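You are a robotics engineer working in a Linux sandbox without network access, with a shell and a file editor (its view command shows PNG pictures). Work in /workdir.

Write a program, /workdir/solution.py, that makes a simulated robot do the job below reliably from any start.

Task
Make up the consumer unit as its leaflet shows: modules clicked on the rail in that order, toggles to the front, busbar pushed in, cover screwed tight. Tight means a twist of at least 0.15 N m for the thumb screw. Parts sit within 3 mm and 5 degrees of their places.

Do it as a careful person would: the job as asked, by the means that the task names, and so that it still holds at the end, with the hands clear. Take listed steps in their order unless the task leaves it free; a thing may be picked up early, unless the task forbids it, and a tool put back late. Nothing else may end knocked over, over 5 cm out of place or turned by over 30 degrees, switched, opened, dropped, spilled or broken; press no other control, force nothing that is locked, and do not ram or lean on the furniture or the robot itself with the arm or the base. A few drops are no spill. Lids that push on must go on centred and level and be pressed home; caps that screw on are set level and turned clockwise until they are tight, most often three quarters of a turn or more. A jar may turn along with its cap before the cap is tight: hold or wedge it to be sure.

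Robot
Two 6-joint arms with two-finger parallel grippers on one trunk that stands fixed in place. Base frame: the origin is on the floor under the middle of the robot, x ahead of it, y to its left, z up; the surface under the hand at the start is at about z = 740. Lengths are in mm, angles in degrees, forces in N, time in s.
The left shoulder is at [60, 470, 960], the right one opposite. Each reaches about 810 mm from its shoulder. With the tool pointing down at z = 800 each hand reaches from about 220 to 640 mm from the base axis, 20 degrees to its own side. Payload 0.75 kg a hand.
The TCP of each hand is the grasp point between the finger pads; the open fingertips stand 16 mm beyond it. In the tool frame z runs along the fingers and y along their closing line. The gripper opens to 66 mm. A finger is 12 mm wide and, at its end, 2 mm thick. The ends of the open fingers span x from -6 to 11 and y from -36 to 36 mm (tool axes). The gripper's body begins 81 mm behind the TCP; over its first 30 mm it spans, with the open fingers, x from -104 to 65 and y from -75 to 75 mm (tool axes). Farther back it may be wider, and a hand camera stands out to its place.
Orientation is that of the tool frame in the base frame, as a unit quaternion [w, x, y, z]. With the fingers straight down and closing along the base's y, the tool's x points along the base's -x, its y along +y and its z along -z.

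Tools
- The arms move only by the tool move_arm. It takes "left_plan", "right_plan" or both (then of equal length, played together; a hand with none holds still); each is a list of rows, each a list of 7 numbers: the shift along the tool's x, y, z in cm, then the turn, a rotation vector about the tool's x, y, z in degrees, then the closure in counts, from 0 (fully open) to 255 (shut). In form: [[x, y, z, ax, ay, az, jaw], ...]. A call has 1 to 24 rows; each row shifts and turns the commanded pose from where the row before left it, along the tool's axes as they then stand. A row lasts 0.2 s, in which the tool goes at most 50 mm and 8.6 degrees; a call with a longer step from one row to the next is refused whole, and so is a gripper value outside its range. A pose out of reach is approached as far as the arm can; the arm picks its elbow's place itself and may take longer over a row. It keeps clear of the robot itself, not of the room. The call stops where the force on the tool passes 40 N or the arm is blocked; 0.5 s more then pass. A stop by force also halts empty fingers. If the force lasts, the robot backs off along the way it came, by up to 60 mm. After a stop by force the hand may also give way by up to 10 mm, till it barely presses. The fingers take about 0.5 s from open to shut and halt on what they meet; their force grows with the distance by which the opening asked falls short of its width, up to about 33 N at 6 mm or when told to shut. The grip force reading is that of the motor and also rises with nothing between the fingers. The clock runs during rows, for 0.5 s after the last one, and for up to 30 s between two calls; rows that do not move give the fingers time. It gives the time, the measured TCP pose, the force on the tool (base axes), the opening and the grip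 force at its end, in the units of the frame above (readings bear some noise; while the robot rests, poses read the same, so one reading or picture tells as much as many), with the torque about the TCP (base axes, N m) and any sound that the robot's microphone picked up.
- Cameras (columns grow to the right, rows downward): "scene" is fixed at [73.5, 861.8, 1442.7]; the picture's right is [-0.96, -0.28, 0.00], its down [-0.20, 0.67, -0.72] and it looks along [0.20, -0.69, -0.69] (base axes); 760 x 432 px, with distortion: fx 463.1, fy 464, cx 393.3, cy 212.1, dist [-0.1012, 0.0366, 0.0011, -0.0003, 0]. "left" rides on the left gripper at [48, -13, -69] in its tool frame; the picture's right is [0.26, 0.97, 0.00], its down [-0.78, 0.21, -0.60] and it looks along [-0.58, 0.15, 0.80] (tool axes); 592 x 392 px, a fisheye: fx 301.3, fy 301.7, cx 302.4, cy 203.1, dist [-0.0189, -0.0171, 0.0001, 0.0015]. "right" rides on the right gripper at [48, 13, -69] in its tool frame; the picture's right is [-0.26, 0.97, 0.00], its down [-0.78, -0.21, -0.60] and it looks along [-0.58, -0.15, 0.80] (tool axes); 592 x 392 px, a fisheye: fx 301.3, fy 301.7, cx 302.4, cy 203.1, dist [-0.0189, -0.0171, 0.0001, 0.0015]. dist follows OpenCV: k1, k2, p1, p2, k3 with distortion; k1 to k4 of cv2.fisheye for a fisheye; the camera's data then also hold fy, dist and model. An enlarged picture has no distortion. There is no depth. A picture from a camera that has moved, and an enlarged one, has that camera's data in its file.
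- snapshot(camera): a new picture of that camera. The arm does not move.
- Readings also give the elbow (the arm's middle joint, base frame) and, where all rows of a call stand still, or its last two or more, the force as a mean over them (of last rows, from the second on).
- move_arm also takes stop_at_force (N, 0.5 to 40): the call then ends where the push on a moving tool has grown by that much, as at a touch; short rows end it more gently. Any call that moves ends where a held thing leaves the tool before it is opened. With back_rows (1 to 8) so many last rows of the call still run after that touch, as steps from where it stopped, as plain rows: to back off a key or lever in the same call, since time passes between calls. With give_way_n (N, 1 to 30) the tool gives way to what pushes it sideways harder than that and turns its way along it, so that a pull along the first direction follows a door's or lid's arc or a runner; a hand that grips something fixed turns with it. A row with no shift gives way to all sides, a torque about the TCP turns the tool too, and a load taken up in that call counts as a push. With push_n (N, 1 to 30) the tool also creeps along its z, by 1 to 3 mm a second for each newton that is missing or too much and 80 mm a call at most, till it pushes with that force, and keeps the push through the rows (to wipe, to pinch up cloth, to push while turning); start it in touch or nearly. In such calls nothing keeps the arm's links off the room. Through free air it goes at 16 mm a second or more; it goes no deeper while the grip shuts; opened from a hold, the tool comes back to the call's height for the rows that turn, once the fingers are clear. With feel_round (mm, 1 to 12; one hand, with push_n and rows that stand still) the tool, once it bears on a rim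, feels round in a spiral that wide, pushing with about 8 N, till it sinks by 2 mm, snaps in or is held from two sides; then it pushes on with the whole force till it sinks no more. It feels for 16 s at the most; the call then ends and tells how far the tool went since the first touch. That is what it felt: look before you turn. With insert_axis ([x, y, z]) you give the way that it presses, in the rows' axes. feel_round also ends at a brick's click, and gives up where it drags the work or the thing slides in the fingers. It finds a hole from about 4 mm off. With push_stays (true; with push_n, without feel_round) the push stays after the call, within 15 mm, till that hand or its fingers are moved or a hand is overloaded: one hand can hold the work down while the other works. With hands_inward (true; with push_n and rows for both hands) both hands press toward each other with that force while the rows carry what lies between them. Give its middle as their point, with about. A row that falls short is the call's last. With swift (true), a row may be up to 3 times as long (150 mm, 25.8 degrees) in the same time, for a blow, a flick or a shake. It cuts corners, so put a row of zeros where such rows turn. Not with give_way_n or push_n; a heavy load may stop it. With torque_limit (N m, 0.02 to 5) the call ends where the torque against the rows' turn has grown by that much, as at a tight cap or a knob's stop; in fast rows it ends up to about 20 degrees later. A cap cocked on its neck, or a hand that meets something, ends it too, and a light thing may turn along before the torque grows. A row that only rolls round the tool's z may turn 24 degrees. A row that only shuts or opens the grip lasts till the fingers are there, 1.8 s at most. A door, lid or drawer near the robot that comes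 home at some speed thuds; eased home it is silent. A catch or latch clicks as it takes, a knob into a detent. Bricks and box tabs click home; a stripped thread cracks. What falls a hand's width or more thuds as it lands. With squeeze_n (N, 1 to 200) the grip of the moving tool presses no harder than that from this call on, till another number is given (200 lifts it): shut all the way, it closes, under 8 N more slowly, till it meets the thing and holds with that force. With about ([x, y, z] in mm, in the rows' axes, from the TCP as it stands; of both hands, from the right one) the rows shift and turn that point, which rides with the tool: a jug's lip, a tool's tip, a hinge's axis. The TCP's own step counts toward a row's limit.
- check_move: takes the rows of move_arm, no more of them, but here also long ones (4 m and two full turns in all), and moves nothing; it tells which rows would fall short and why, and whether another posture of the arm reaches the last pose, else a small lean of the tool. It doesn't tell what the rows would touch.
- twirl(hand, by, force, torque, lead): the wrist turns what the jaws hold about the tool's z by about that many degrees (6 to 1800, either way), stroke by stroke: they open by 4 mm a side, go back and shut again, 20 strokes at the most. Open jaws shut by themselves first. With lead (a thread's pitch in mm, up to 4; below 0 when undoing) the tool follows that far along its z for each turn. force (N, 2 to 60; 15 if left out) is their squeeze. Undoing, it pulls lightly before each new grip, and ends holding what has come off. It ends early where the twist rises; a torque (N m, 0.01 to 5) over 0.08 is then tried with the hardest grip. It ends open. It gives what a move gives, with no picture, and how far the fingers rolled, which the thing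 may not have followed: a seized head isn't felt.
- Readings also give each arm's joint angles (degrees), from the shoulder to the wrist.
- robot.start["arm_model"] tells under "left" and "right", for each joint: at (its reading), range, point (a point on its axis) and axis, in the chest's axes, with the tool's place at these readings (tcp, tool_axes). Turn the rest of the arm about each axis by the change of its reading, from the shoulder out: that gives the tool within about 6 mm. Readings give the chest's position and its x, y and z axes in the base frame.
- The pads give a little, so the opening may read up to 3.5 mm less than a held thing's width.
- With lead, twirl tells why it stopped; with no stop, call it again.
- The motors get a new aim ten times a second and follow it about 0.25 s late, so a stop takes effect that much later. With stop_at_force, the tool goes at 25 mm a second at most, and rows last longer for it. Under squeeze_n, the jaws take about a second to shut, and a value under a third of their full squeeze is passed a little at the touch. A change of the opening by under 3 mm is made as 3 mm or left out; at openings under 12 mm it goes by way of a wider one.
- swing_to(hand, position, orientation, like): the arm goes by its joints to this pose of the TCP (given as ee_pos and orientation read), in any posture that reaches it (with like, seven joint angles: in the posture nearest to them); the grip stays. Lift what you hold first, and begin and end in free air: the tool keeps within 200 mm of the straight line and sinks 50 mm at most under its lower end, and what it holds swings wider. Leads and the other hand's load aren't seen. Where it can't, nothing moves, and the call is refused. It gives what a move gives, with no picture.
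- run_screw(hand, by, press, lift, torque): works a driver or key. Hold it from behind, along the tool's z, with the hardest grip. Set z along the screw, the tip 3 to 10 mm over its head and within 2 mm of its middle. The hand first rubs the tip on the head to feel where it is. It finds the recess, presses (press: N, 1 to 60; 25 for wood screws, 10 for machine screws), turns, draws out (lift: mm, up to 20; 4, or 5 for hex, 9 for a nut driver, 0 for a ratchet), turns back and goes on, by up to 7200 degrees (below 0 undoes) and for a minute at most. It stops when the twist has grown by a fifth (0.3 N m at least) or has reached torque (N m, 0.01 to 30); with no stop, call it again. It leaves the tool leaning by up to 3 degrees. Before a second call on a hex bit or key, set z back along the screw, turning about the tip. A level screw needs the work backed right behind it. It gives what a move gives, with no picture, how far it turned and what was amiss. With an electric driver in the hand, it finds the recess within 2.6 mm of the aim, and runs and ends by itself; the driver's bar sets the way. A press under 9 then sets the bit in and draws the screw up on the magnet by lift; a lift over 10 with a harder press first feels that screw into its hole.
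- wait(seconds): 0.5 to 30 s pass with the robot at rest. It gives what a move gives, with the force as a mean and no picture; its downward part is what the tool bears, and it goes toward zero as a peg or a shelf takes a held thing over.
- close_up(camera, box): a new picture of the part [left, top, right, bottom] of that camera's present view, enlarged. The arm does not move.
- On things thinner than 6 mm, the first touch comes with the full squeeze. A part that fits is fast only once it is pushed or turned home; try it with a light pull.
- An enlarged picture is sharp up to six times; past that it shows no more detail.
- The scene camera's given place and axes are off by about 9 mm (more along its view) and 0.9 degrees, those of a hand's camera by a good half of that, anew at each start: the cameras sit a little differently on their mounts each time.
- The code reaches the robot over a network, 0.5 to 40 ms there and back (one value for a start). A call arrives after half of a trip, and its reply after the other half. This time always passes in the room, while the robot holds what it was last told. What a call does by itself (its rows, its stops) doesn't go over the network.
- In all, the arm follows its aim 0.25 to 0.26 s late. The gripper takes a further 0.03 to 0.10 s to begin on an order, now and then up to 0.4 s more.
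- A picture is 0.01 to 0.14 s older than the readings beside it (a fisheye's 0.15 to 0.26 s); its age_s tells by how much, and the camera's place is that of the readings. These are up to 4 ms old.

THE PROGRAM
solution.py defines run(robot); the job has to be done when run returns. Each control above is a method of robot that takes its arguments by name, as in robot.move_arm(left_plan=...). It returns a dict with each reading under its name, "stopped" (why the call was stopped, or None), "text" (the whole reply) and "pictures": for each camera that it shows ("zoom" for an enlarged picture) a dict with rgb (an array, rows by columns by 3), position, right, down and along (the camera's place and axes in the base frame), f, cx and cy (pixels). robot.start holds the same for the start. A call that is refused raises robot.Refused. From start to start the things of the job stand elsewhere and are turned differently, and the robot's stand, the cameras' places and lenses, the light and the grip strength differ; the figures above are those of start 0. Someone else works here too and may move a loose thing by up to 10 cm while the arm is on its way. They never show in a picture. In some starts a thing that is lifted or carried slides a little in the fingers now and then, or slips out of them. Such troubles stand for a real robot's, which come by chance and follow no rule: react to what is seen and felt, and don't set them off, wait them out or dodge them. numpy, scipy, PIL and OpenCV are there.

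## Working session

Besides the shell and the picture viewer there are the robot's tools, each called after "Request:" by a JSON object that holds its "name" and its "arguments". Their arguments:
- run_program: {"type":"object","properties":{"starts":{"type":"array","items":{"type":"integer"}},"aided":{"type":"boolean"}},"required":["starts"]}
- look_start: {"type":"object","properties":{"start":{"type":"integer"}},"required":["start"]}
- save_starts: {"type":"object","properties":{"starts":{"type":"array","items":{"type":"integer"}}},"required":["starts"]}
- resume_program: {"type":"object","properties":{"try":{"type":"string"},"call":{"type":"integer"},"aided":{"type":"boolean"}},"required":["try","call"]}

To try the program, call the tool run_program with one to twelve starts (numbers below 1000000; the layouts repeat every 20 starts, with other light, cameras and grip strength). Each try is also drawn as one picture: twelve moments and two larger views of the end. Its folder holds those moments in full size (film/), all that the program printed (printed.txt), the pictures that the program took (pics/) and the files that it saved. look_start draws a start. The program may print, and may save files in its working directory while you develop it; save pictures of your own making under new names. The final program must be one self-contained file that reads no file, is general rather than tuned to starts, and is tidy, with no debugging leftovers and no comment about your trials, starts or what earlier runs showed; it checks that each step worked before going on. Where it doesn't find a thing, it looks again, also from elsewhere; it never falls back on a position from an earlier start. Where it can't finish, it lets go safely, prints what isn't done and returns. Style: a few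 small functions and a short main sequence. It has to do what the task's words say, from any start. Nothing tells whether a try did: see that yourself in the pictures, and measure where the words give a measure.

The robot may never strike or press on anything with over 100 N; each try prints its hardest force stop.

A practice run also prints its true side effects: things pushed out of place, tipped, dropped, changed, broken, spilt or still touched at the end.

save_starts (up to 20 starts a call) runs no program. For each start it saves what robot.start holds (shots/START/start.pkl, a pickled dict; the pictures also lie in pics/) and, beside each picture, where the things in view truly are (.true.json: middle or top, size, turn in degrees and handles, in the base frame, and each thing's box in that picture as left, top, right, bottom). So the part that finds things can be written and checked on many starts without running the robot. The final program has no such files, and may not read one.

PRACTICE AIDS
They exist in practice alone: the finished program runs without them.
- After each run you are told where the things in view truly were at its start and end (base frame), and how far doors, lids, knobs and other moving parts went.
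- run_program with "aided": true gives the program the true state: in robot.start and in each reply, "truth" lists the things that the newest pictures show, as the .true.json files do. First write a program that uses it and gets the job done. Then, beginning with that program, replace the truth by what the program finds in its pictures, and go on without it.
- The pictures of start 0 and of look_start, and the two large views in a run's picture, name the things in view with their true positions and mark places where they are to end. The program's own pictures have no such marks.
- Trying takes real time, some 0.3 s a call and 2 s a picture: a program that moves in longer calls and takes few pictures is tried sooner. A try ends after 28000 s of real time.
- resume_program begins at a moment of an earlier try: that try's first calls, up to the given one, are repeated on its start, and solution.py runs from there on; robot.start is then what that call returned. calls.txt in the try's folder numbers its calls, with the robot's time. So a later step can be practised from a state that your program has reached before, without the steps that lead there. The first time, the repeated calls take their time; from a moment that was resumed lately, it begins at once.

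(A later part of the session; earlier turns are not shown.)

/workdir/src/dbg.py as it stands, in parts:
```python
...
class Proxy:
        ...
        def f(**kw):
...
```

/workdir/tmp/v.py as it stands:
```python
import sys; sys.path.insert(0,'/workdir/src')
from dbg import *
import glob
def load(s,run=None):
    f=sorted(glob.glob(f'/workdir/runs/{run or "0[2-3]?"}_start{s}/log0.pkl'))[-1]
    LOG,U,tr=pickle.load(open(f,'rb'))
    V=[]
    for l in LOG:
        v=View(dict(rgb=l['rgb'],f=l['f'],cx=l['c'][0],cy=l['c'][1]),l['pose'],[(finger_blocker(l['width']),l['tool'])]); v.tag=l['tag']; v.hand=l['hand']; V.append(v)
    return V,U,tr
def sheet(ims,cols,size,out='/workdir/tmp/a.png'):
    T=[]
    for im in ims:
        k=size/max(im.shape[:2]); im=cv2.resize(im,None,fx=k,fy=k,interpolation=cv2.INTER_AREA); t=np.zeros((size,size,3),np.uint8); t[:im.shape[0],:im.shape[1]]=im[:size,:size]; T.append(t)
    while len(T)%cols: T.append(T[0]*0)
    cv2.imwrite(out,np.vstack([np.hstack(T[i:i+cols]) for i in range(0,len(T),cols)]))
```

Request:
{"name": "run_program", "arguments": {"starts": [100,101,102,103,104,105,106,107,108,109,110,111], "aided": false}}

```text
start 100: the program ran to its end; ended at 1303 s after 802 calls; force stops 0; side effects: none; picture: runs/042_start100/film.png
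truly, at the start (base frame, mm): consumer unit middle [303.0, 163.0, 779.0], turned -91.0 degrees; comb busbar middle [453.0, 191.0, 756.0], turned -91.0 degrees; unit cover middle [317.0, 448.0, 778.0], turned -91.0 degrees; red main switch middle [406.0, -28.0, 785.0], turned -91.0 degrees; black trip switch middle [270.0, -77.0, 785.0], turned -91.0 degrees; blue breaker middle [404.0, -138.0, 785.0], turned -91.0 degrees; yellow breaker middle [403.0, -233.0, 785.0], turned -91.0 degrees; blue breaker middle [269.0, -187.0, 785.0], turned -91.0 degrees; green breaker middle [405.0, -88.0, 785.0], turned -91.0 degrees; yellow breaker middle [271.0, -17.0, 785.0], turned -91.0 degrees; green breaker middle [269.0, -137.0, 785.0], turned -91.0 degrees; blank module middle [404.0, -188.0, 781.0], turned -91.0 degrees; thumb screw middle [447.0, 86.0, 765.0], turned -91.0 degrees; thumb screw middle [471.0, 34.0, 760.0], turned -124.0 degrees; consumer unit kit board middle [333.0, 163.0, 751.0], turned -91.0 degrees; consumer unit leaflet middle [649.0, 110.0, 873.0], turned -89.0 degrees
truly, at the end (base frame, mm): consumer unit middle [300.0, 168.0, 779.0], turned -92.0 degrees; comb busbar middle [271.0, 152.0, 786.0], turned -92.0 degrees; unit cover middle [302.0, 167.0, 800.0], turned -92.0 degrees; red main switch middle [318.0, 248.0, 799.0], turned -92.0 degrees; black trip switch middle [317.0, 212.0, 799.0], turned -92.0 degrees; blue breaker middle [316.0, 185.0, 799.0], turned -92.0 degrees; yellow breaker middle [315.0, 167.0, 799.0], turned -92.0 degrees; blue breaker middle [314.0, 149.0, 799.0], turned -92.0 degrees; green breaker middle [314.0, 131.0, 799.0], turned -92.0 degrees; yellow breaker middle [313.0, 113.0, 799.0], turned -92.0 degrees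; green breaker middle [313.0, 95.0, 799.0], turned -92.0 degrees; blank module middle [313.0, 77.0, 795.0], turned -92.0 degrees; thumb screw middle [225.0, 85.0, 814.0], turned -171.0 degrees; thumb screw middle [231.0, 255.0, 814.0], turned 45.0 degrees; consumer unit kit board middle [334.0, 163.0, 751.0], turned -91.0 degrees; consumer unit leaflet middle [649.0, 110.0, 873.0], turned -89.0 degrees
truly, parts that move: brown mailer right inner wall turns from 90 (shut) to 0 (open) degrees: 0 at the start, 0 to 0 on the way, 0 at the end

start 101: the program ran to its end; ended at 1156 s after 708 calls; force stops 1, the hardest at 40 N; side effects: none; picture: runs/042_start101/film.png
truly, at the start (base frame, mm): consumer unit middle [361.0, 275.0, 779.0], turned -90.0 degrees; comb busbar middle [521.0, 336.0, 756.0], turned -90.0 degrees; unit cover middle [372.0, 560.0, 778.0], turned -90.0 degrees; red main switch middle [465.0, 85.0, 785.0], turned -90.0 degrees; black trip switch middle [311.0, -134.0, 767.0], turned -114.0 degrees; blue breaker middle [465.0, -25.0, 785.0], turned -90.0 degrees; yellow breaker middle [464.0, -120.0, 785.0], turned -90.0 degrees; blue breaker middle [329.0, -75.0, 785.0], turned -90.0 degrees; green breaker middle [465.0, 25.0, 785.0], turned -90.0 degrees; yellow breaker middle [330.0, 95.0, 785.0], turned -90.0 degrees; green breaker middle [330.0, -25.0, 785.0], turned -90.0 degrees; blank module middle [464.0, -75.0, 781.0], turned -90.0 degrees; thumb screw middle [505.0, 199.0, 765.0], turned -90.0 degrees; thumb screw middle [505.0, 146.0, 765.0], turned -90.0 degrees; consumer unit kit board middle [391.0, 275.0, 751.0], turned -90.0 degrees; consumer unit leaflet middle [675.0, 270.0, 873.0],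 turned -85.0 degrees
truly, at the end (base frame, mm): consumer unit middle [359.0, 278.0, 779.0], turned -90.0 degrees; comb busbar middle [331.0, 260.0, 786.0], turned -90.0 degrees; unit cover middle [361.0, 279.0, 800.0], turned -91.0 degrees; red main switch middle [375.0, 359.0, 799.0], turned -90.0 degrees; black trip switch middle [375.0, 323.0, 799.0], turned -91.0 degrees; blue breaker middle [375.0, 296.0, 799.0], turned -90.0 degrees; yellow breaker middle [374.0, 278.0, 799.0], turned -90.0 degrees; blue breaker middle [374.0, 260.0, 799.0], turned -90.0 degrees; green breaker middle [374.0, 242.0, 799.0], turned -90.0 degrees; yellow breaker middle [374.0, 224.0, 799.0], turned -90.0 degrees; green breaker middle [374.0, 206.0, 799.0], turned -90.0 degrees; blank module middle [374.0, 188.0, 795.0], turned -90.0 degrees; thumb screw middle [288.0, 364.0, 814.0], turned -132.0 degrees; thumb screw middle [287.0, 194.0, 814.0], turned -151.0 degrees; consumer unit kit board middle [391.0, 275.0, 751.0], turned -90.0 degrees
truly, parts that move: brown mailer right inner wall turns from 90 (shut) to 0 (open) degrees: 0 at the start, 0 to 0 on the way, 0 at the end
Trouble: the left arm was stopped: stopped in row 11 (left hand): the force on the tool passed its limit at 40 N (the readings are from after the stop); the commanded pose is now the measured one.

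start 102: the program ran to its end; ended at 1343 s after 837 calls; force stops 1, the hardest at 56 N; side effects: none; picture: runs/042_start102/film.png
truly, at the start (base frame, mm): consumer unit middle [336.0, 180.0, 779.0], turned -89.0 degrees; comb busbar middle [486.0, 211.0, 756.0], turned -89.0 degrees; unit cover middle [343.0, 465.0, 778.0], turned -89.0 degrees; red main switch middle [443.0, -9.0, 785.0], turned -89.0 degrees; black trip switch middle [309.0, -61.0, 785.0], turned -89.0 degrees; blue breaker middle [444.0, -119.0, 785.0], turned -89.0 degrees; yellow breaker middle [445.0, -214.0, 785.0], turned -89.0 degrees; blue breaker middle [310.0, -171.0, 785.0], turned -89.0 degrees; green breaker middle [444.0, -69.0, 785.0], turned -89.0 degrees; yellow breaker middle [308.0, -1.0, 785.0], turned -89.0 degrees; green breaker middle [309.0, -121.0, 785.0], turned -89.0 degrees; blank module middle [445.0, -169.0, 781.0], turned -89.0 degrees; thumb screw middle [482.0, 106.0, 765.0], turned -89.0 degrees; thumb screw middle [482.0, 53.0, 765.0], turned -89.0 degrees; consumer unit kit board middle [366.0, 180.0, 751.0], turned -89.0 degrees; consumer unit leaflet middle [679.0, 245.0, 873.0], turned -96.0 degrees
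truly, at the end (base frame, mm): consumer unit middle [334.0, 186.0, 779.0], turned -91.0 degrees; comb busbar middle [305.0, 168.0, 786.0], turned -91.0 degrees; unit cover middle [335.0, 185.0, 800.0], turned -91.0 degrees; red main switch middle [350.0, 267.0, 799.0], turned -91.0 degrees; black trip switch middle [349.0, 231.0, 799.0], turned -91.0 degrees; blue breaker middle [349.0, 204.0, 799.0], turned -91.0 degrees; yellow breaker middle [349.0, 186.0, 799.0], turned -91.0 degrees; blue breaker middle [349.0, 168.0, 799.0], turned -91.0 degrees; green breaker middle [348.0, 150.0, 799.0], turned -91.0 degrees; yellow breaker middle [348.0, 132.0, 799.0], turned -90.0 degrees; green breaker middle [348.0, 114.0, 799.0], turned -91.0 degrees; blank module middle [347.0, 96.0, 795.0], turned -91.0 degrees; thumb screw middle [261.0, 102.0, 814.0], turned -165.0 degrees; thumb screw middle [263.0, 272.0, 814.0], turned -172.0 degrees; consumer unit kit board middle [366.0, 181.0, 751.0], turned -89.0 degrees
truly, parts that move: brown mailer right inner wall turns from 90 (shut) to 0 (open) degrees: 0 at the start, 0 to 0 on the way, 0 at the end
Trouble: the left arm was stopped: stopped in row 1 (left hand): the force on the tool passed its limit at 56 N (the readings are from after the stop); the commanded pose is now the measured one.

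start 103: the program ran to its end; ended at 1037 s after 678 calls; force stops 0; side effects: none; picture: runs/042_start103/film.png
truly, at the start (base frame, mm): consumer unit middle [333.0, 316.0, 779.0], turned -90.0 degrees; comb busbar middle [463.0, 350.0, 756.0], turned -90.0 degrees; unit cover middle [322.0, 604.0, 778.0], turned -90.0 degrees; red main switch middle [420.0, 129.0, 785.0], turned -90.0 degrees; black trip switch middle [285.0, 79.0, 785.0], turned -90.0 degrees; blue breaker middle [420.0, 19.0, 785.0], turned -90.0 degrees; yellow breaker middle [421.0, -76.0, 785.0], turned -90.0 degrees; blue breaker middle [285.0, -31.0, 785.0], turned -90.0 degrees; green breaker middle [420.0, 69.0, 785.0], turned -90.0 degrees; yellow breaker middle [285.0, 139.0, 785.0], turned -90.0 degrees; green breaker middle [285.0, 19.0, 785.0], turned -90.0 degrees; blank module middle [420.0, -31.0, 781.0], turned -90.0 degrees; thumb screw middle [459.0, 245.0, 765.0], turned -90.0 degrees; thumb screw middle [459.0, 192.0, 765.0], turned -90.0 degrees; consumer unit kit board middle [344.0, 319.0, 751.0], turned -90.0 degrees; consumer unit leaflet middle [622.0, 383.0, 873.0], turned -89.0 degrees
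truly, at the end (base frame, mm): consumer unit middle [333.0, 318.0, 779.0], turned -90.0 degrees; comb busbar middle [305.0, 301.0, 786.0], turned -90.0 degrees; unit cover middle [333.0, 318.0, 800.0], turned -89.0 degrees; red main switch middle [347.0, 399.0, 799.0], turned -89.0 degrees; black trip switch middle [348.0, 363.0, 799.0], turned -89.0 degrees; blue breaker middle [348.0, 336.0, 799.0], turned -89.0 degrees; yellow breaker middle [348.0, 318.0, 799.0], turned -89.0 degrees; blue breaker middle [348.0, 300.0, 799.0], turned -90.0 degrees; green breaker middle [348.0, 282.0, 799.0], turned -90.0 degrees; yellow breaker middle [348.0, 264.0, 799.0], turned -90.0 degrees; green breaker middle [348.0, 246.0, 799.0], turned -89.0 degrees; blank module middle [348.0, 228.0, 795.0], turned -90.0 degrees; thumb screw middle [261.0, 233.0, 814.0], turned -174.0 degrees; thumb screw middle [260.0, 403.0, 814.0], turned -122.0 degrees; consumer unit kit board middle [344.0, 320.0, 751.0], turned -90.0 degrees

start 104: the program ran to its end; ended at 1219 s after 760 calls; force stops 0; side effects: none; picture: runs/042_start104/film.png
truly, at the start (base frame, mm): consumer unit middle [298.0, 173.0, 779.0], turned -88.0 degrees; comb busbar middle [447.0, 207.0, 756.0], turned -88.0 degrees; unit cover middle [300.0, 458.0, 778.0], turned -88.0 degrees; red main switch middle [409.0, -14.0, 785.0], turned -88.0 degrees; black trip switch middle [275.0, -68.0, 785.0], turned -88.0 degrees; blue breaker middle [412.0, -124.0, 785.0], turned -88.0 degrees; yellow breaker middle [415.0, -219.0, 785.0], turned -88.0 degrees; blue breaker middle [279.0, -178.0, 785.0], turned -88.0 degrees; green breaker middle [411.0, -74.0, 785.0], turned -88.0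 degrees; yellow breaker middle [274.0, -8.0, 785.0], turned -88.0 degrees; green breaker middle [277.0, -128.0, 785.0], turned -88.0 degrees; blank module middle [414.0, -174.0, 781.0], turned -88.0 degrees; thumb screw middle [445.0, 102.0, 765.0], turned -88.0 degrees; thumb screw middle [447.0, 49.0, 765.0], turned -88.0 degrees; consumer unit kit board middle [328.0, 173.0, 751.0], turned -88.0 degrees; consumer unit leaflet middle [620.0, 227.0, 873.0], turned -86.0 degrees
truly, at the end (base frame, mm): consumer unit middle [296.0, 176.0, 779.0], turned -89.0 degrees; comb busbar middle [268.0, 159.0, 786.0], turned -89.0 degrees; unit cover middle [298.0, 177.0, 800.0], turned -89.0 degrees; red main switch middle [310.0, 258.0, 799.0], turned -89.0 degrees; black trip switch middle [311.0, 222.0, 799.0], turned -89.0 degrees; blue breaker middle [311.0, 195.0, 799.0], turned -89.0 degrees; yellow breaker middle [311.0, 177.0, 799.0], turned -89.0 degrees; blue breaker middle [311.0, 159.0, 799.0], turned -89.0 degrees; green breaker middle [312.0, 141.0, 799.0], turned -89.0 degrees; yellow breaker middle [312.0, 123.0, 799.0], turned -89.0 degrees; green breaker middle [312.0, 105.0, 799.0], turned -89.0 degrees; blank module middle [312.0, 87.0, 795.0], turned -89.0 degrees; thumb screw middle [225.0, 90.0, 814.0], turned -158.0 degrees; thumb screw middle [223.0, 260.0, 814.0], turned -130.0 degrees; consumer unit kit board middle [329.0, 174.0, 751.0], turned -88.0 degrees; consumer unit leaflet middle [620.0, 227.0, 873.0], turned -86.0 degrees
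truly, parts that move: brown mailer right inner wall turns from 90 (shut) to 0 (open) degrees: 0 at the start, 0 to 0 on the way, 0 at the end
Trouble: the right arm was stopped: stopped in row 7 (right hand): the held thing left the tool; the commanded pose is now the measured one.
Trouble: the right arm was stopped: stopped in row 7 (right hand): the held thing left the tool; the commanded pose is now the measured one.

start 105: the program ran to its end; ended at 1244 s after 764 calls; force stops 0; side effects: none; picture: runs/042_start105/film.png
truly, at the start (base frame, mm): consumer unit middle [347.0, 166.0, 779.0], turned -89.0 degrees; comb busbar middle [497.0, 197.0, 756.0], turned -89.0 degrees; unit cover middle [354.0, 451.0, 778.0], turned -89.0 degrees; red main switch middle [455.0, -23.0, 785.0], turned -89.0 degrees; black trip switch middle [320.0, -75.0, 785.0], turned -89.0 degrees; blue breaker middle [456.0, -133.0, 785.0], turned -89.0 degrees; yellow breaker middle [457.0, -228.0, 785.0], turned -89.0 degrees; blue breaker middle [322.0, -185.0, 785.0], turned -89.0 degrees; green breaker middle [455.0, -83.0, 785.0], turned -89.0 degrees; yellow breaker middle [319.0, -15.0, 785.0], turned -89.0 degrees; green breaker middle [321.0, -135.0, 785.0], turned -89.0 degrees; blank module middle [457.0, -183.0, 781.0], turned -89.0 degrees; thumb screw middle [493.0, 92.0, 765.0], turned -89.0 degrees; thumb screw middle [494.0, 39.0, 765.0], turned -89.0 degrees; consumer unit kit board middle [377.0, 166.0, 751.0], turned -89.0 degrees; consumer unit leaflet middle [696.0, 204.0, 873.0], turned -79.0 degrees
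truly, at the end (base frame, mm): consumer unit middle [346.0, 168.0, 779.0], turned -90.0 degrees; comb busbar middle [318.0, 150.0, 786.0], turned -90.0 degrees; unit cover middle [346.0, 166.0, 800.0], turned -90.0 degrees; red main switch middle [361.0, 249.0, 799.0], turned -89.0 degrees; black trip switch middle [361.0, 213.0, 799.0], turned -89.0 degrees; blue breaker middle [361.0, 186.0, 799.0], turned -89.0 degrees; yellow breaker middle [361.0, 168.0, 799.0], turned -89.0 degrees; blue breaker middle [361.0, 150.0, 799.0], turned -90.0 degrees; green breaker middle [362.0, 132.0, 799.0], turned -90.0 degrees; yellow breaker middle [362.0, 114.0, 799.0], turned -90.0 degrees; green breaker middle [362.0, 96.0, 799.0], turned -90.0 degrees; blank module middle [362.0, 78.0, 795.0], turned -90.0 degrees; thumb screw middle [275.0, 83.0, 814.0], turned -139.0 degrees; consumer unit kit board middle [378.0, 166.0, 751.0], turned -89.0 degrees
truly, parts that move: brown mailer right inner wall turns from 90 (shut) to 0 (open) degrees: 0 at the start, 0 to 0 on the way, 0 at the end

start 106: the program ran to its end; ended at 1317 s after 804 calls; force stops 0; side effects: none; picture: runs/042_start106/film.png
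truly, at the start (base frame, mm): consumer unit middle [298.0, 120.0, 779.0], turned -90.0 degrees; comb busbar middle [448.0, 150.0, 756.0], turned -90.0 degrees; unit cover middle [308.0, 405.0, 778.0], turned -90.0 degrees; red main switch middle [317.0, -286.0, 767.0], turned -65.0 degrees; black trip switch middle [268.0, -120.0, 785.0], turned -90.0 degrees; blue breaker middle [403.0, -180.0, 785.0], turned -90.0 degrees; yellow breaker middle [403.0, -275.0, 785.0], turned -90.0 degrees; blue breaker middle [268.0, -230.0, 785.0], turned -90.0 degrees; green breaker middle [403.0, -130.0, 785.0], turned -90.0 degrees; yellow breaker middle [268.0, -60.0, 785.0], turned -90.0 degrees; green breaker middle [268.0, -180.0, 785.0], turned -90.0 degrees; blank module middle [403.0, -230.0, 781.0], turned -90.0 degrees; thumb screw middle [443.0, 45.0, 765.0], turned -90.0 degrees; thumb screw middle [443.0, -8.0, 765.0], turned -90.0 degrees; consumer unit kit board middle [328.0, 120.0, 751.0], turned -90.0 degrees; consumer unit leaflet middle [640.0, 36.0, 873.0], turned -84.0 degrees
truly, at the end (base frame, mm): consumer unit middle [297.0, 124.0, 779.0], turned -91.0 degrees; comb busbar middle [268.0, 107.0, 786.0], turned -91.0 degrees; unit cover middle [297.0, 122.0, 800.0], turned -91.0 degrees; red main switch middle [313.0, 204.0, 799.0], turned -91.0 degrees; black trip switch middle [313.0, 168.0, 799.0], turned -91.0 degrees; blue breaker middle [312.0, 141.0, 799.0], turned -91.0 degrees; yellow breaker middle [311.0, 69.0, 799.0], turned -91.0 degrees; blue breaker middle [312.0, 105.0, 799.0], turned -91.0 degrees; green breaker middle [311.0, 87.0, 799.0], turned -91.0 degrees; yellow breaker middle [312.0, 123.0, 799.0], turned -91.0 degrees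; green breaker middle [311.0, 51.0, 799.0], turned -91.0 degrees; blank module middle [310.0, 33.0, 795.0], turned -91.0 degrees; thumb screw middle [223.0, 40.0, 814.0], turned -136.0 degrees; thumb screw middle [226.0, 210.0, 814.0], turned 170.0 degrees; consumer unit kit board middle [328.0, 120.0, 751.0], turned -90.0 degrees; consumer unit leaflet middle [640.0, 36.0, 873.0], turned -84.0 degrees
truly, parts that move: brown mailer right inner wall turns from 90 (shut) to 0 (open) degrees: 0 at the start, 0 to 0 on the way, 0 at the end

start 107: the program ran to its end; ended at 1331 s after 802 calls; force stops 0; side effects: none; picture: runs/042_start107/film.png
truly, at the start (base frame, mm): consumer unit middle [349.0, 153.0, 779.0], turned -88.0 degrees; comb busbar middle [498.0, 188.0, 756.0], turned -88.0 degrees; unit cover middle [351.0, 438.0, 778.0], turned -88.0 degrees; red main switch middle [459.0, -34.0, 785.0], turned -88.0 degrees; black trip switch middle [384.0, -261.0, 767.0], turned -78.0 degrees; blue breaker middle [463.0, -144.0, 785.0], turned -88.0 degrees; yellow breaker middle [465.0, -239.0, 785.0], turned -88.0 degrees; blue breaker middle [329.0, -197.0, 785.0], turned -88.0 degrees; green breaker middle [461.0, -94.0, 785.0], turned -88.0 degrees; yellow breaker middle [324.0, -27.0, 785.0], turned -88.0 degrees; green breaker middle [328.0, -147.0, 785.0], turned -88.0 degrees; blank module middle [464.0, -194.0, 781.0], turned -88.0 degrees; thumb screw middle [496.0, 82.0, 765.0], turned -88.0 degrees; thumb screw middle [498.0, 29.0, 765.0], turned -88.0 degrees; consumer unit kit board middle [379.0, 154.0, 751.0], turned -88.0 degrees; consumer unit leaflet middle [689.0, 56.0, 873.0], turned -94.0 degrees
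truly, at the end (base frame, mm): consumer unit middle [348.0, 157.0, 779.0], turned -89.0 degrees; comb busbar middle [320.0, 139.0, 786.0], turned -89.0 degrees; unit cover middle [349.0, 155.0, 800.0], turned -90.0 degrees; red main switch middle [362.0, 238.0, 799.0], turned -89.0 degrees; blue breaker middle [363.0, 175.0, 799.0], turned -89.0 degrees; green breaker middle [364.0, 121.0, 799.0], turned -89.0 degrees; yellow breaker middle [364.0, 103.0, 799.0], turned -89.0 degrees; green breaker middle [364.0, 85.0, 799.0], turned -89.0 degrees; blank module middle [365.0, 67.0, 795.0], turned -89.0 degrees; thumb screw middle [275.0, 241.0, 814.0], turned -139.0 degrees; thumb screw middle [277.0, 71.0, 814.0], turned -161.0 degrees; consumer unit kit board middle [379.0, 155.0, 751.0], turned -88.0 degrees; consumer unit leaflet middle [689.0, 56.0, 873.0], turned -94.0 degrees
truly, parts that move: brown mailer right inner wall turns from 90 (shut) to 0 (open) degrees: 0 at the start, 0 to 0 on the way, 0 at the end

start 108: the program ran to its end; ended at 1144 s after 711 calls; force stops 0; side effects: none; picture: runs/042_start108/film.png
truly, at the start (base frame, mm): consumer unit middle [345.0, 295.0, 779.0], turned -90.0 degrees; comb busbar middle [495.0, 326.0, 756.0], turned -90.0 degrees; unit cover middle [355.0, 580.0, 778.0], turned -90.0 degrees; red main switch middle [451.0, 106.0, 785.0], turned -90.0 degrees; black trip switch middle [316.0, 55.0, 785.0], turned -90.0 degrees; blue breaker middle [451.0, -4.0, 785.0], turned -90.0 degrees; yellow breaker middle [451.0, -99.0, 785.0], turned -90.0 degrees; blue breaker middle [316.0, -55.0, 785.0], turned -90.0 degrees; green breaker middle [451.0, 46.0, 785.0], turned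 -90.0 degrees; yellow breaker middle [316.0, 115.0, 785.0], turned -90.0 degrees; green breaker middle [316.0, -5.0, 785.0], turned -90.0 degrees; blank module middle [451.0, -54.0, 781.0], turned -90.0 degrees; thumb screw middle [490.0, 221.0, 765.0], turned -90.0 degrees; thumb screw middle [490.0, 168.0, 765.0], turned -90.0 degrees; consumer unit kit board middle [375.0, 295.0, 751.0], turned -90.0 degrees; consumer unit leaflet middle [679.0, 277.0, 873.0], turned -82.0 degrees
truly, at the end (base frame, mm): consumer unit middle [343.0, 301.0, 779.0], turned -91.0 degrees; comb busbar middle [314.0, 284.0, 786.0], turned -91.0 degrees; unit cover middle [344.0, 303.0, 800.0], turned -91.0 degrees; red main switch middle [359.0, 382.0, 799.0], turned -91.0 degrees; black trip switch middle [359.0, 346.0, 799.0], turned -91.0 degrees; blue breaker middle [358.0, 319.0, 799.0], turned -91.0 degrees; yellow breaker middle [358.0, 301.0, 799.0], turned -91.0 degrees; blue breaker middle [358.0, 283.0, 799.0], turned -91.0 degrees; green breaker middle [357.0, 265.0, 799.0], turned -91.0 degrees; yellow breaker middle [357.0, 247.0, 799.0], turned -91.0 degrees; green breaker middle [357.0, 229.0, 799.0], turned -91.0 degrees; blank module middle [356.0, 211.0, 795.0], turned -91.0 degrees; thumb screw middle [273.0, 387.0, 814.0], turned -110.0 degrees; thumb screw middle [269.0, 217.0, 814.0], turned -139.0 degrees; consumer unit kit board middle [376.0, 296.0, 751.0], turned -90.0 degrees

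start 109: the program ran to its end; ended at 1295 s after 800 calls; force stops 0; side effects: none; picture: runs/042_start109/film.png
truly, at the start (base frame, mm): consumer unit middle [398.0, 268.0, 779.0], turned -92.0 degrees; comb busbar middle [529.0, 301.0, 756.0], turned -83.0 degrees; unit cover middle [419.0, 553.0, 778.0], turned -92.0 degrees; red main switch middle [569.0, -60.0, 766.0], turned -2.0 degrees; black trip switch middle [513.0, 73.0, 785.0], turned -92.0 degrees; blue breaker middle [491.0, -36.0, 785.0], turned -92.0 degrees; yellow breaker middle [487.0, -131.0, 785.0], turned -92.0 degrees; blue breaker middle [354.0, -80.0, 785.0], turned -92.0 degrees; green breaker middle [493.0, 14.0, 785.0], turned -92.0 degrees; yellow breaker middle [361.0, 89.0, 785.0], turned -92.0 degrees; green breaker middle [356.0, -30.0, 785.0], turned -92.0 degrees; blank module middle [489.0, -86.0, 781.0], turned -92.0 degrees; thumb screw middle [540.0, 188.0, 765.0], turned -92.0 degrees; thumb screw middle [538.0, 135.0, 765.0], turned -92.0 degrees; consumer unit kit board middle [428.0, 267.0, 751.0], turned -92.0 degrees
truly, at the end (base frame, mm): consumer unit middle [398.0, 272.0, 779.0], turned -93.0 degrees; comb busbar middle [369.0, 254.0, 786.0], turned -93.0 degrees; unit cover middle [396.0, 273.0, 800.0], turned -92.0 degrees; red main switch middle [416.0, 352.0, 799.0], turned -93.0 degrees; black trip switch middle [415.0, 316.0, 799.0], turned -93.0 degrees; blue breaker middle [412.0, 253.0, 799.0], turned -93.0 degrees; yellow breaker middle [413.0, 271.0, 799.0], turned -92.0 degrees; blue breaker middle [413.0, 289.0, 799.0], turned -92.0 degrees; green breaker middle [411.0, 235.0, 799.0], turned -93.0 degrees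; yellow breaker middle [410.0, 217.0, 799.0], turned -92.0 degrees; green breaker middle [409.0, 199.0, 799.0], turned -93.0 degrees; blank module middle [409.0, 181.0, 795.0], turned -93.0 degrees; thumb screw middle [322.0, 190.0, 814.0], turned -150.0 degrees; thumb screw middle [330.0, 360.0, 814.0], turned -126.0 degrees; consumer unit kit board middle [429.0, 268.0, 751.0], turned -92.0 degrees
Trouble: the left arm was stopped: stopped in row 5 (left hand): the held thing left the tool; the commanded pose is now the measured one.

start 110: the program ran to its end; ended at 1323 s after 820 calls; force stops 1, the hardest at 40 N; side effects: none; picture: runs/042_start110/film.png
truly, at the start (base frame, mm): consumer unit middle [334.0, 139.0, 779.0], turned -90.0 degrees; comb busbar middle [484.0, 194.0, 756.0], turned -68.0 degrees; unit cover middle [346.0, 424.0, 778.0], turned -90.0 degrees; red main switch middle [438.0, -52.0, 785.0], turned -90.0 degrees; black trip switch middle [286.0, -273.0, 767.0], turned -102.0 degrees; blue breaker middle [438.0, -162.0, 785.0], turned -90.0 degrees; yellow breaker middle [437.0, -257.0, 785.0], turned -90.0 degrees; blue breaker middle [303.0, -211.0, 785.0], turned -90.0 degrees; green breaker middle [438.0, -112.0, 785.0], turned -90.0 degrees; yellow breaker middle [303.0, -41.0, 785.0], turned -90.0 degrees; green breaker middle [303.0, -161.0, 785.0], turned -90.0 degrees; blank module middle [438.0, -212.0, 781.0], turned -90.0 degrees; thumb screw middle [479.0, 63.0, 765.0], turned -90.0 degrees; thumb screw middle [479.0, 10.0, 765.0], turned -90.0 degrees; consumer unit kit board middle [364.0, 139.0, 751.0], turned -90.0 degrees; consumer unit leaflet middle [655.0, 140.0, 873.0],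 turned -92.0 degrees
truly, at the end (base frame, mm): consumer unit middle [334.0, 141.0, 779.0], turned -91.0 degrees; comb busbar middle [305.0, 125.0, 786.0], turned -91.0 degrees; unit cover middle [334.0, 140.0, 800.0], turned -91.0 degrees; red main switch middle [350.0, 222.0, 799.0], turned -91.0 degrees; black trip switch middle [350.0, 186.0, 799.0], turned -91.0 degrees; blue breaker middle [349.0, 159.0, 799.0], turned -91.0 degrees; yellow breaker middle [349.0, 141.0, 799.0], turned -91.0 degrees; blue breaker middle [349.0, 123.0, 799.0], turned -91.0 degrees; green breaker middle [348.0, 105.0, 799.0], turned -91.0 degrees; yellow breaker middle [348.0, 87.0, 799.0], turned -91.0 degrees; green breaker middle [348.0, 69.0, 799.0], turned -91.0 degrees; blank module middle [348.0, 51.0, 795.0], turned -91.0 degrees; thumb screw middle [261.0, 57.0, 814.0], turned -54.0 degrees; thumb screw middle [263.0, 227.0, 814.0], turned -130.0 degrees; consumer unit kit board middle [365.0, 139.0, 751.0], turned -90.0 degrees; consumer unit leaflet middle [655.0, 140.0, 873.0], turned -92.0 degrees
truly, parts that move: brown mailer right inner wall turns from 90 (shut) to 0 (open) degrees: 0 at the start, 0 to 0 on the way, 0 at the end
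Trouble: the right arm was stopped: stopped in row 5 (right hand): the force on the tool passed its limit at 40 N (the readings are from after the stop); the commanded pose is now the measured one.

start 111: the program ran to its end; ended at 1249 s after 741 calls; force stops 0; side effects: none; picture: runs/042_start111/film.png
truly, at the start (base frame, mm): consumer unit middle [303.0, 170.0, 779.0], turned -90.0 degrees; comb busbar middle [441.0, 221.0, 756.0], turned 88.0 degrees; unit cover middle [347.0, 469.0, 778.0], turned -90.0 degrees; red main switch middle [408.0, -21.0, 785.0], turned -90.0 degrees; black trip switch middle [272.0, -70.0, 785.0], turned -90.0 degrees; blue breaker middle [407.0, -131.0, 785.0], turned -90.0 degrees; yellow breaker middle [407.0, -226.0, 785.0], turned -90.0 degrees; blue breaker middle [272.0, -180.0, 785.0], turned -90.0 degrees; green breaker middle [407.0, -81.0, 785.0], turned -90.0 degrees; yellow breaker middle [273.0, -10.0, 785.0], turned -90.0 degrees; green breaker middle [272.0, -130.0, 785.0], turned -90.0 degrees; blank module middle [407.0, -181.0, 781.0], turned -90.0 degrees; thumb screw middle [448.0, 94.0, 765.0], turned -90.0 degrees; thumb screw middle [448.0, 41.0, 765.0], turned -90.0 degrees; consumer unit kit board middle [333.0, 169.0, 751.0], turned -90.0 degrees; consumer unit leaflet middle [623.0, 286.0, 873.0], turned -91.0 degrees
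truly, at the end (base frame, mm): consumer unit middle [301.0, 174.0, 779.0], turned -91.0 degrees; comb busbar middle [272.0, 156.0, 786.0], turned -91.0 degrees; unit cover middle [302.0, 172.0, 800.0], turned -91.0 degrees; red main switch middle [317.0, 255.0, 799.0], turned -91.0 degrees; black trip switch middle [316.0, 219.0, 799.0], turned -91.0 degrees; blue breaker middle [316.0, 192.0, 799.0], turned -91.0 degrees; yellow breaker middle [316.0, 174.0, 799.0], turned -91.0 degrees; blue breaker middle [315.0, 156.0, 799.0], turned -91.0 degrees; green breaker middle [315.0, 138.0, 799.0], turned -91.0 degrees; yellow breaker middle [315.0, 120.0, 799.0], turned -91.0 degrees; green breaker middle [314.0, 102.0, 799.0], turned -91.0 degrees; blank module middle [314.0, 84.0, 795.0], turned -91.0 degrees; thumb screw middle [230.0, 260.0, 814.0], turned -135.0 degrees; thumb screw middle [227.0, 90.0, 814.0], turned -164.0 degrees; consumer unit kit board middle [334.0, 170.0, 751.0], turned -90.0 degrees; consumer unit leaflet middle [623.0, 286.0, 873.0], turned -91.0 degrees
truly, parts that move: brown mailer right inner wall turns from 90 (shut) to 0 (open) degrees: 0 at the start, 0 to 0 on the way, 0 at the end
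```

```bash
cd /workdir; cp solution.py old/solution_042.py
ls runs/042_start105 runs/042_start105/film; cat runs/042_start10[12]/printed.txt; python3 -c "
from PIL import Image
print(Image.open('/workdir/runs/042_start105/film.png').size)"
```

```text
runs/042_start105:
calls.txt
film
film.png
pics
printed.txt
solution.py

runs/042_start105/film:
00_0s.png
01_37s.png
02_95s.png
03_137s.png
04_201s.png
05_284s.png
06_434s.png
07_607s.png
08_793s.png
09_927s.png
10_1086s.png
11_1244s.png
Trouble: the left arm was stopped: stopped in row 11 (left hand): the force on the tool passed its limit at 40 N (the readings are from after the stop); the commanded pose is now the measured one.
Trouble: the left arm was stopped: stopped in row 1 (left hand): the force on the tool passed its limit at 56 N (the readings are from after the stop); the commanded pose is now the measured one.
(1280, 1000)
```

View /workdir/runs/042_start105/film.png

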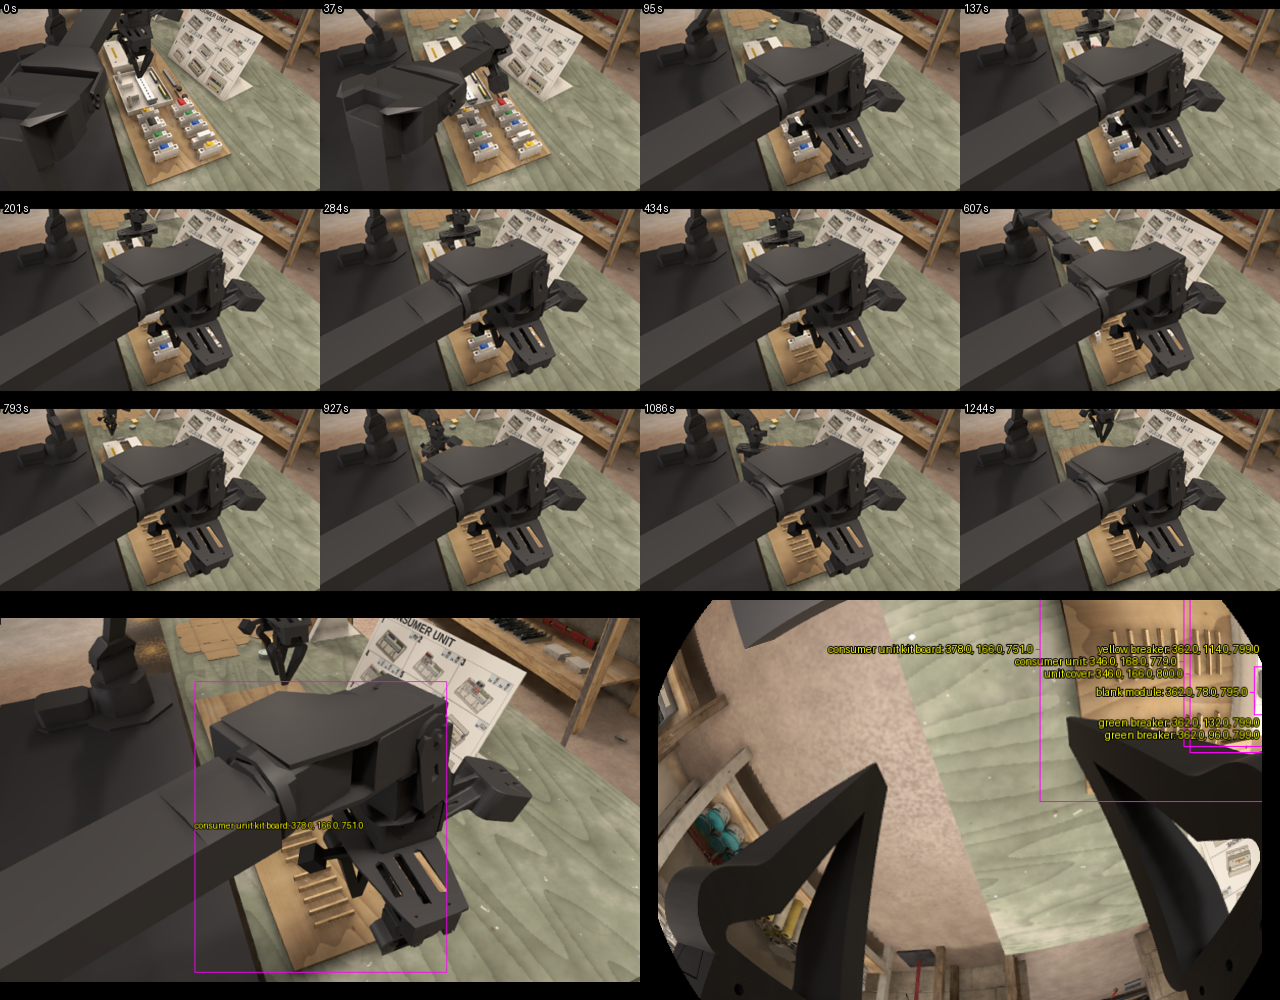

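```bash
cd /workdir/tmp; cat > ends.py <<'E'
# last close-ups of tries: ends.py run k(s) starts...
from v import *
run=sys.argv[1]; ks=[int(k) for k in sys.argv[2].split(',')]; ims=[]
for s in sys.argv[3:]:
    F=sorted(glob.glob(f'/workdir/runs/{run}_start{s}/pics/*_zoom.png'),key=lambda f:int(f.split('/')[-1].split('_')[0]))
    for k in ks:
        im=cv2.imread(F[k]); cv2.putText(im,f'{s} {F[k].split("/")[-1][:3]}',(5,25),0,.9,(0,255,255),2); ims.append(im)
sheet(ims,4,420)
E
python3 ends.py 042 -6,-5,-2,-1 105 107 102
```

```text
(no output)
```

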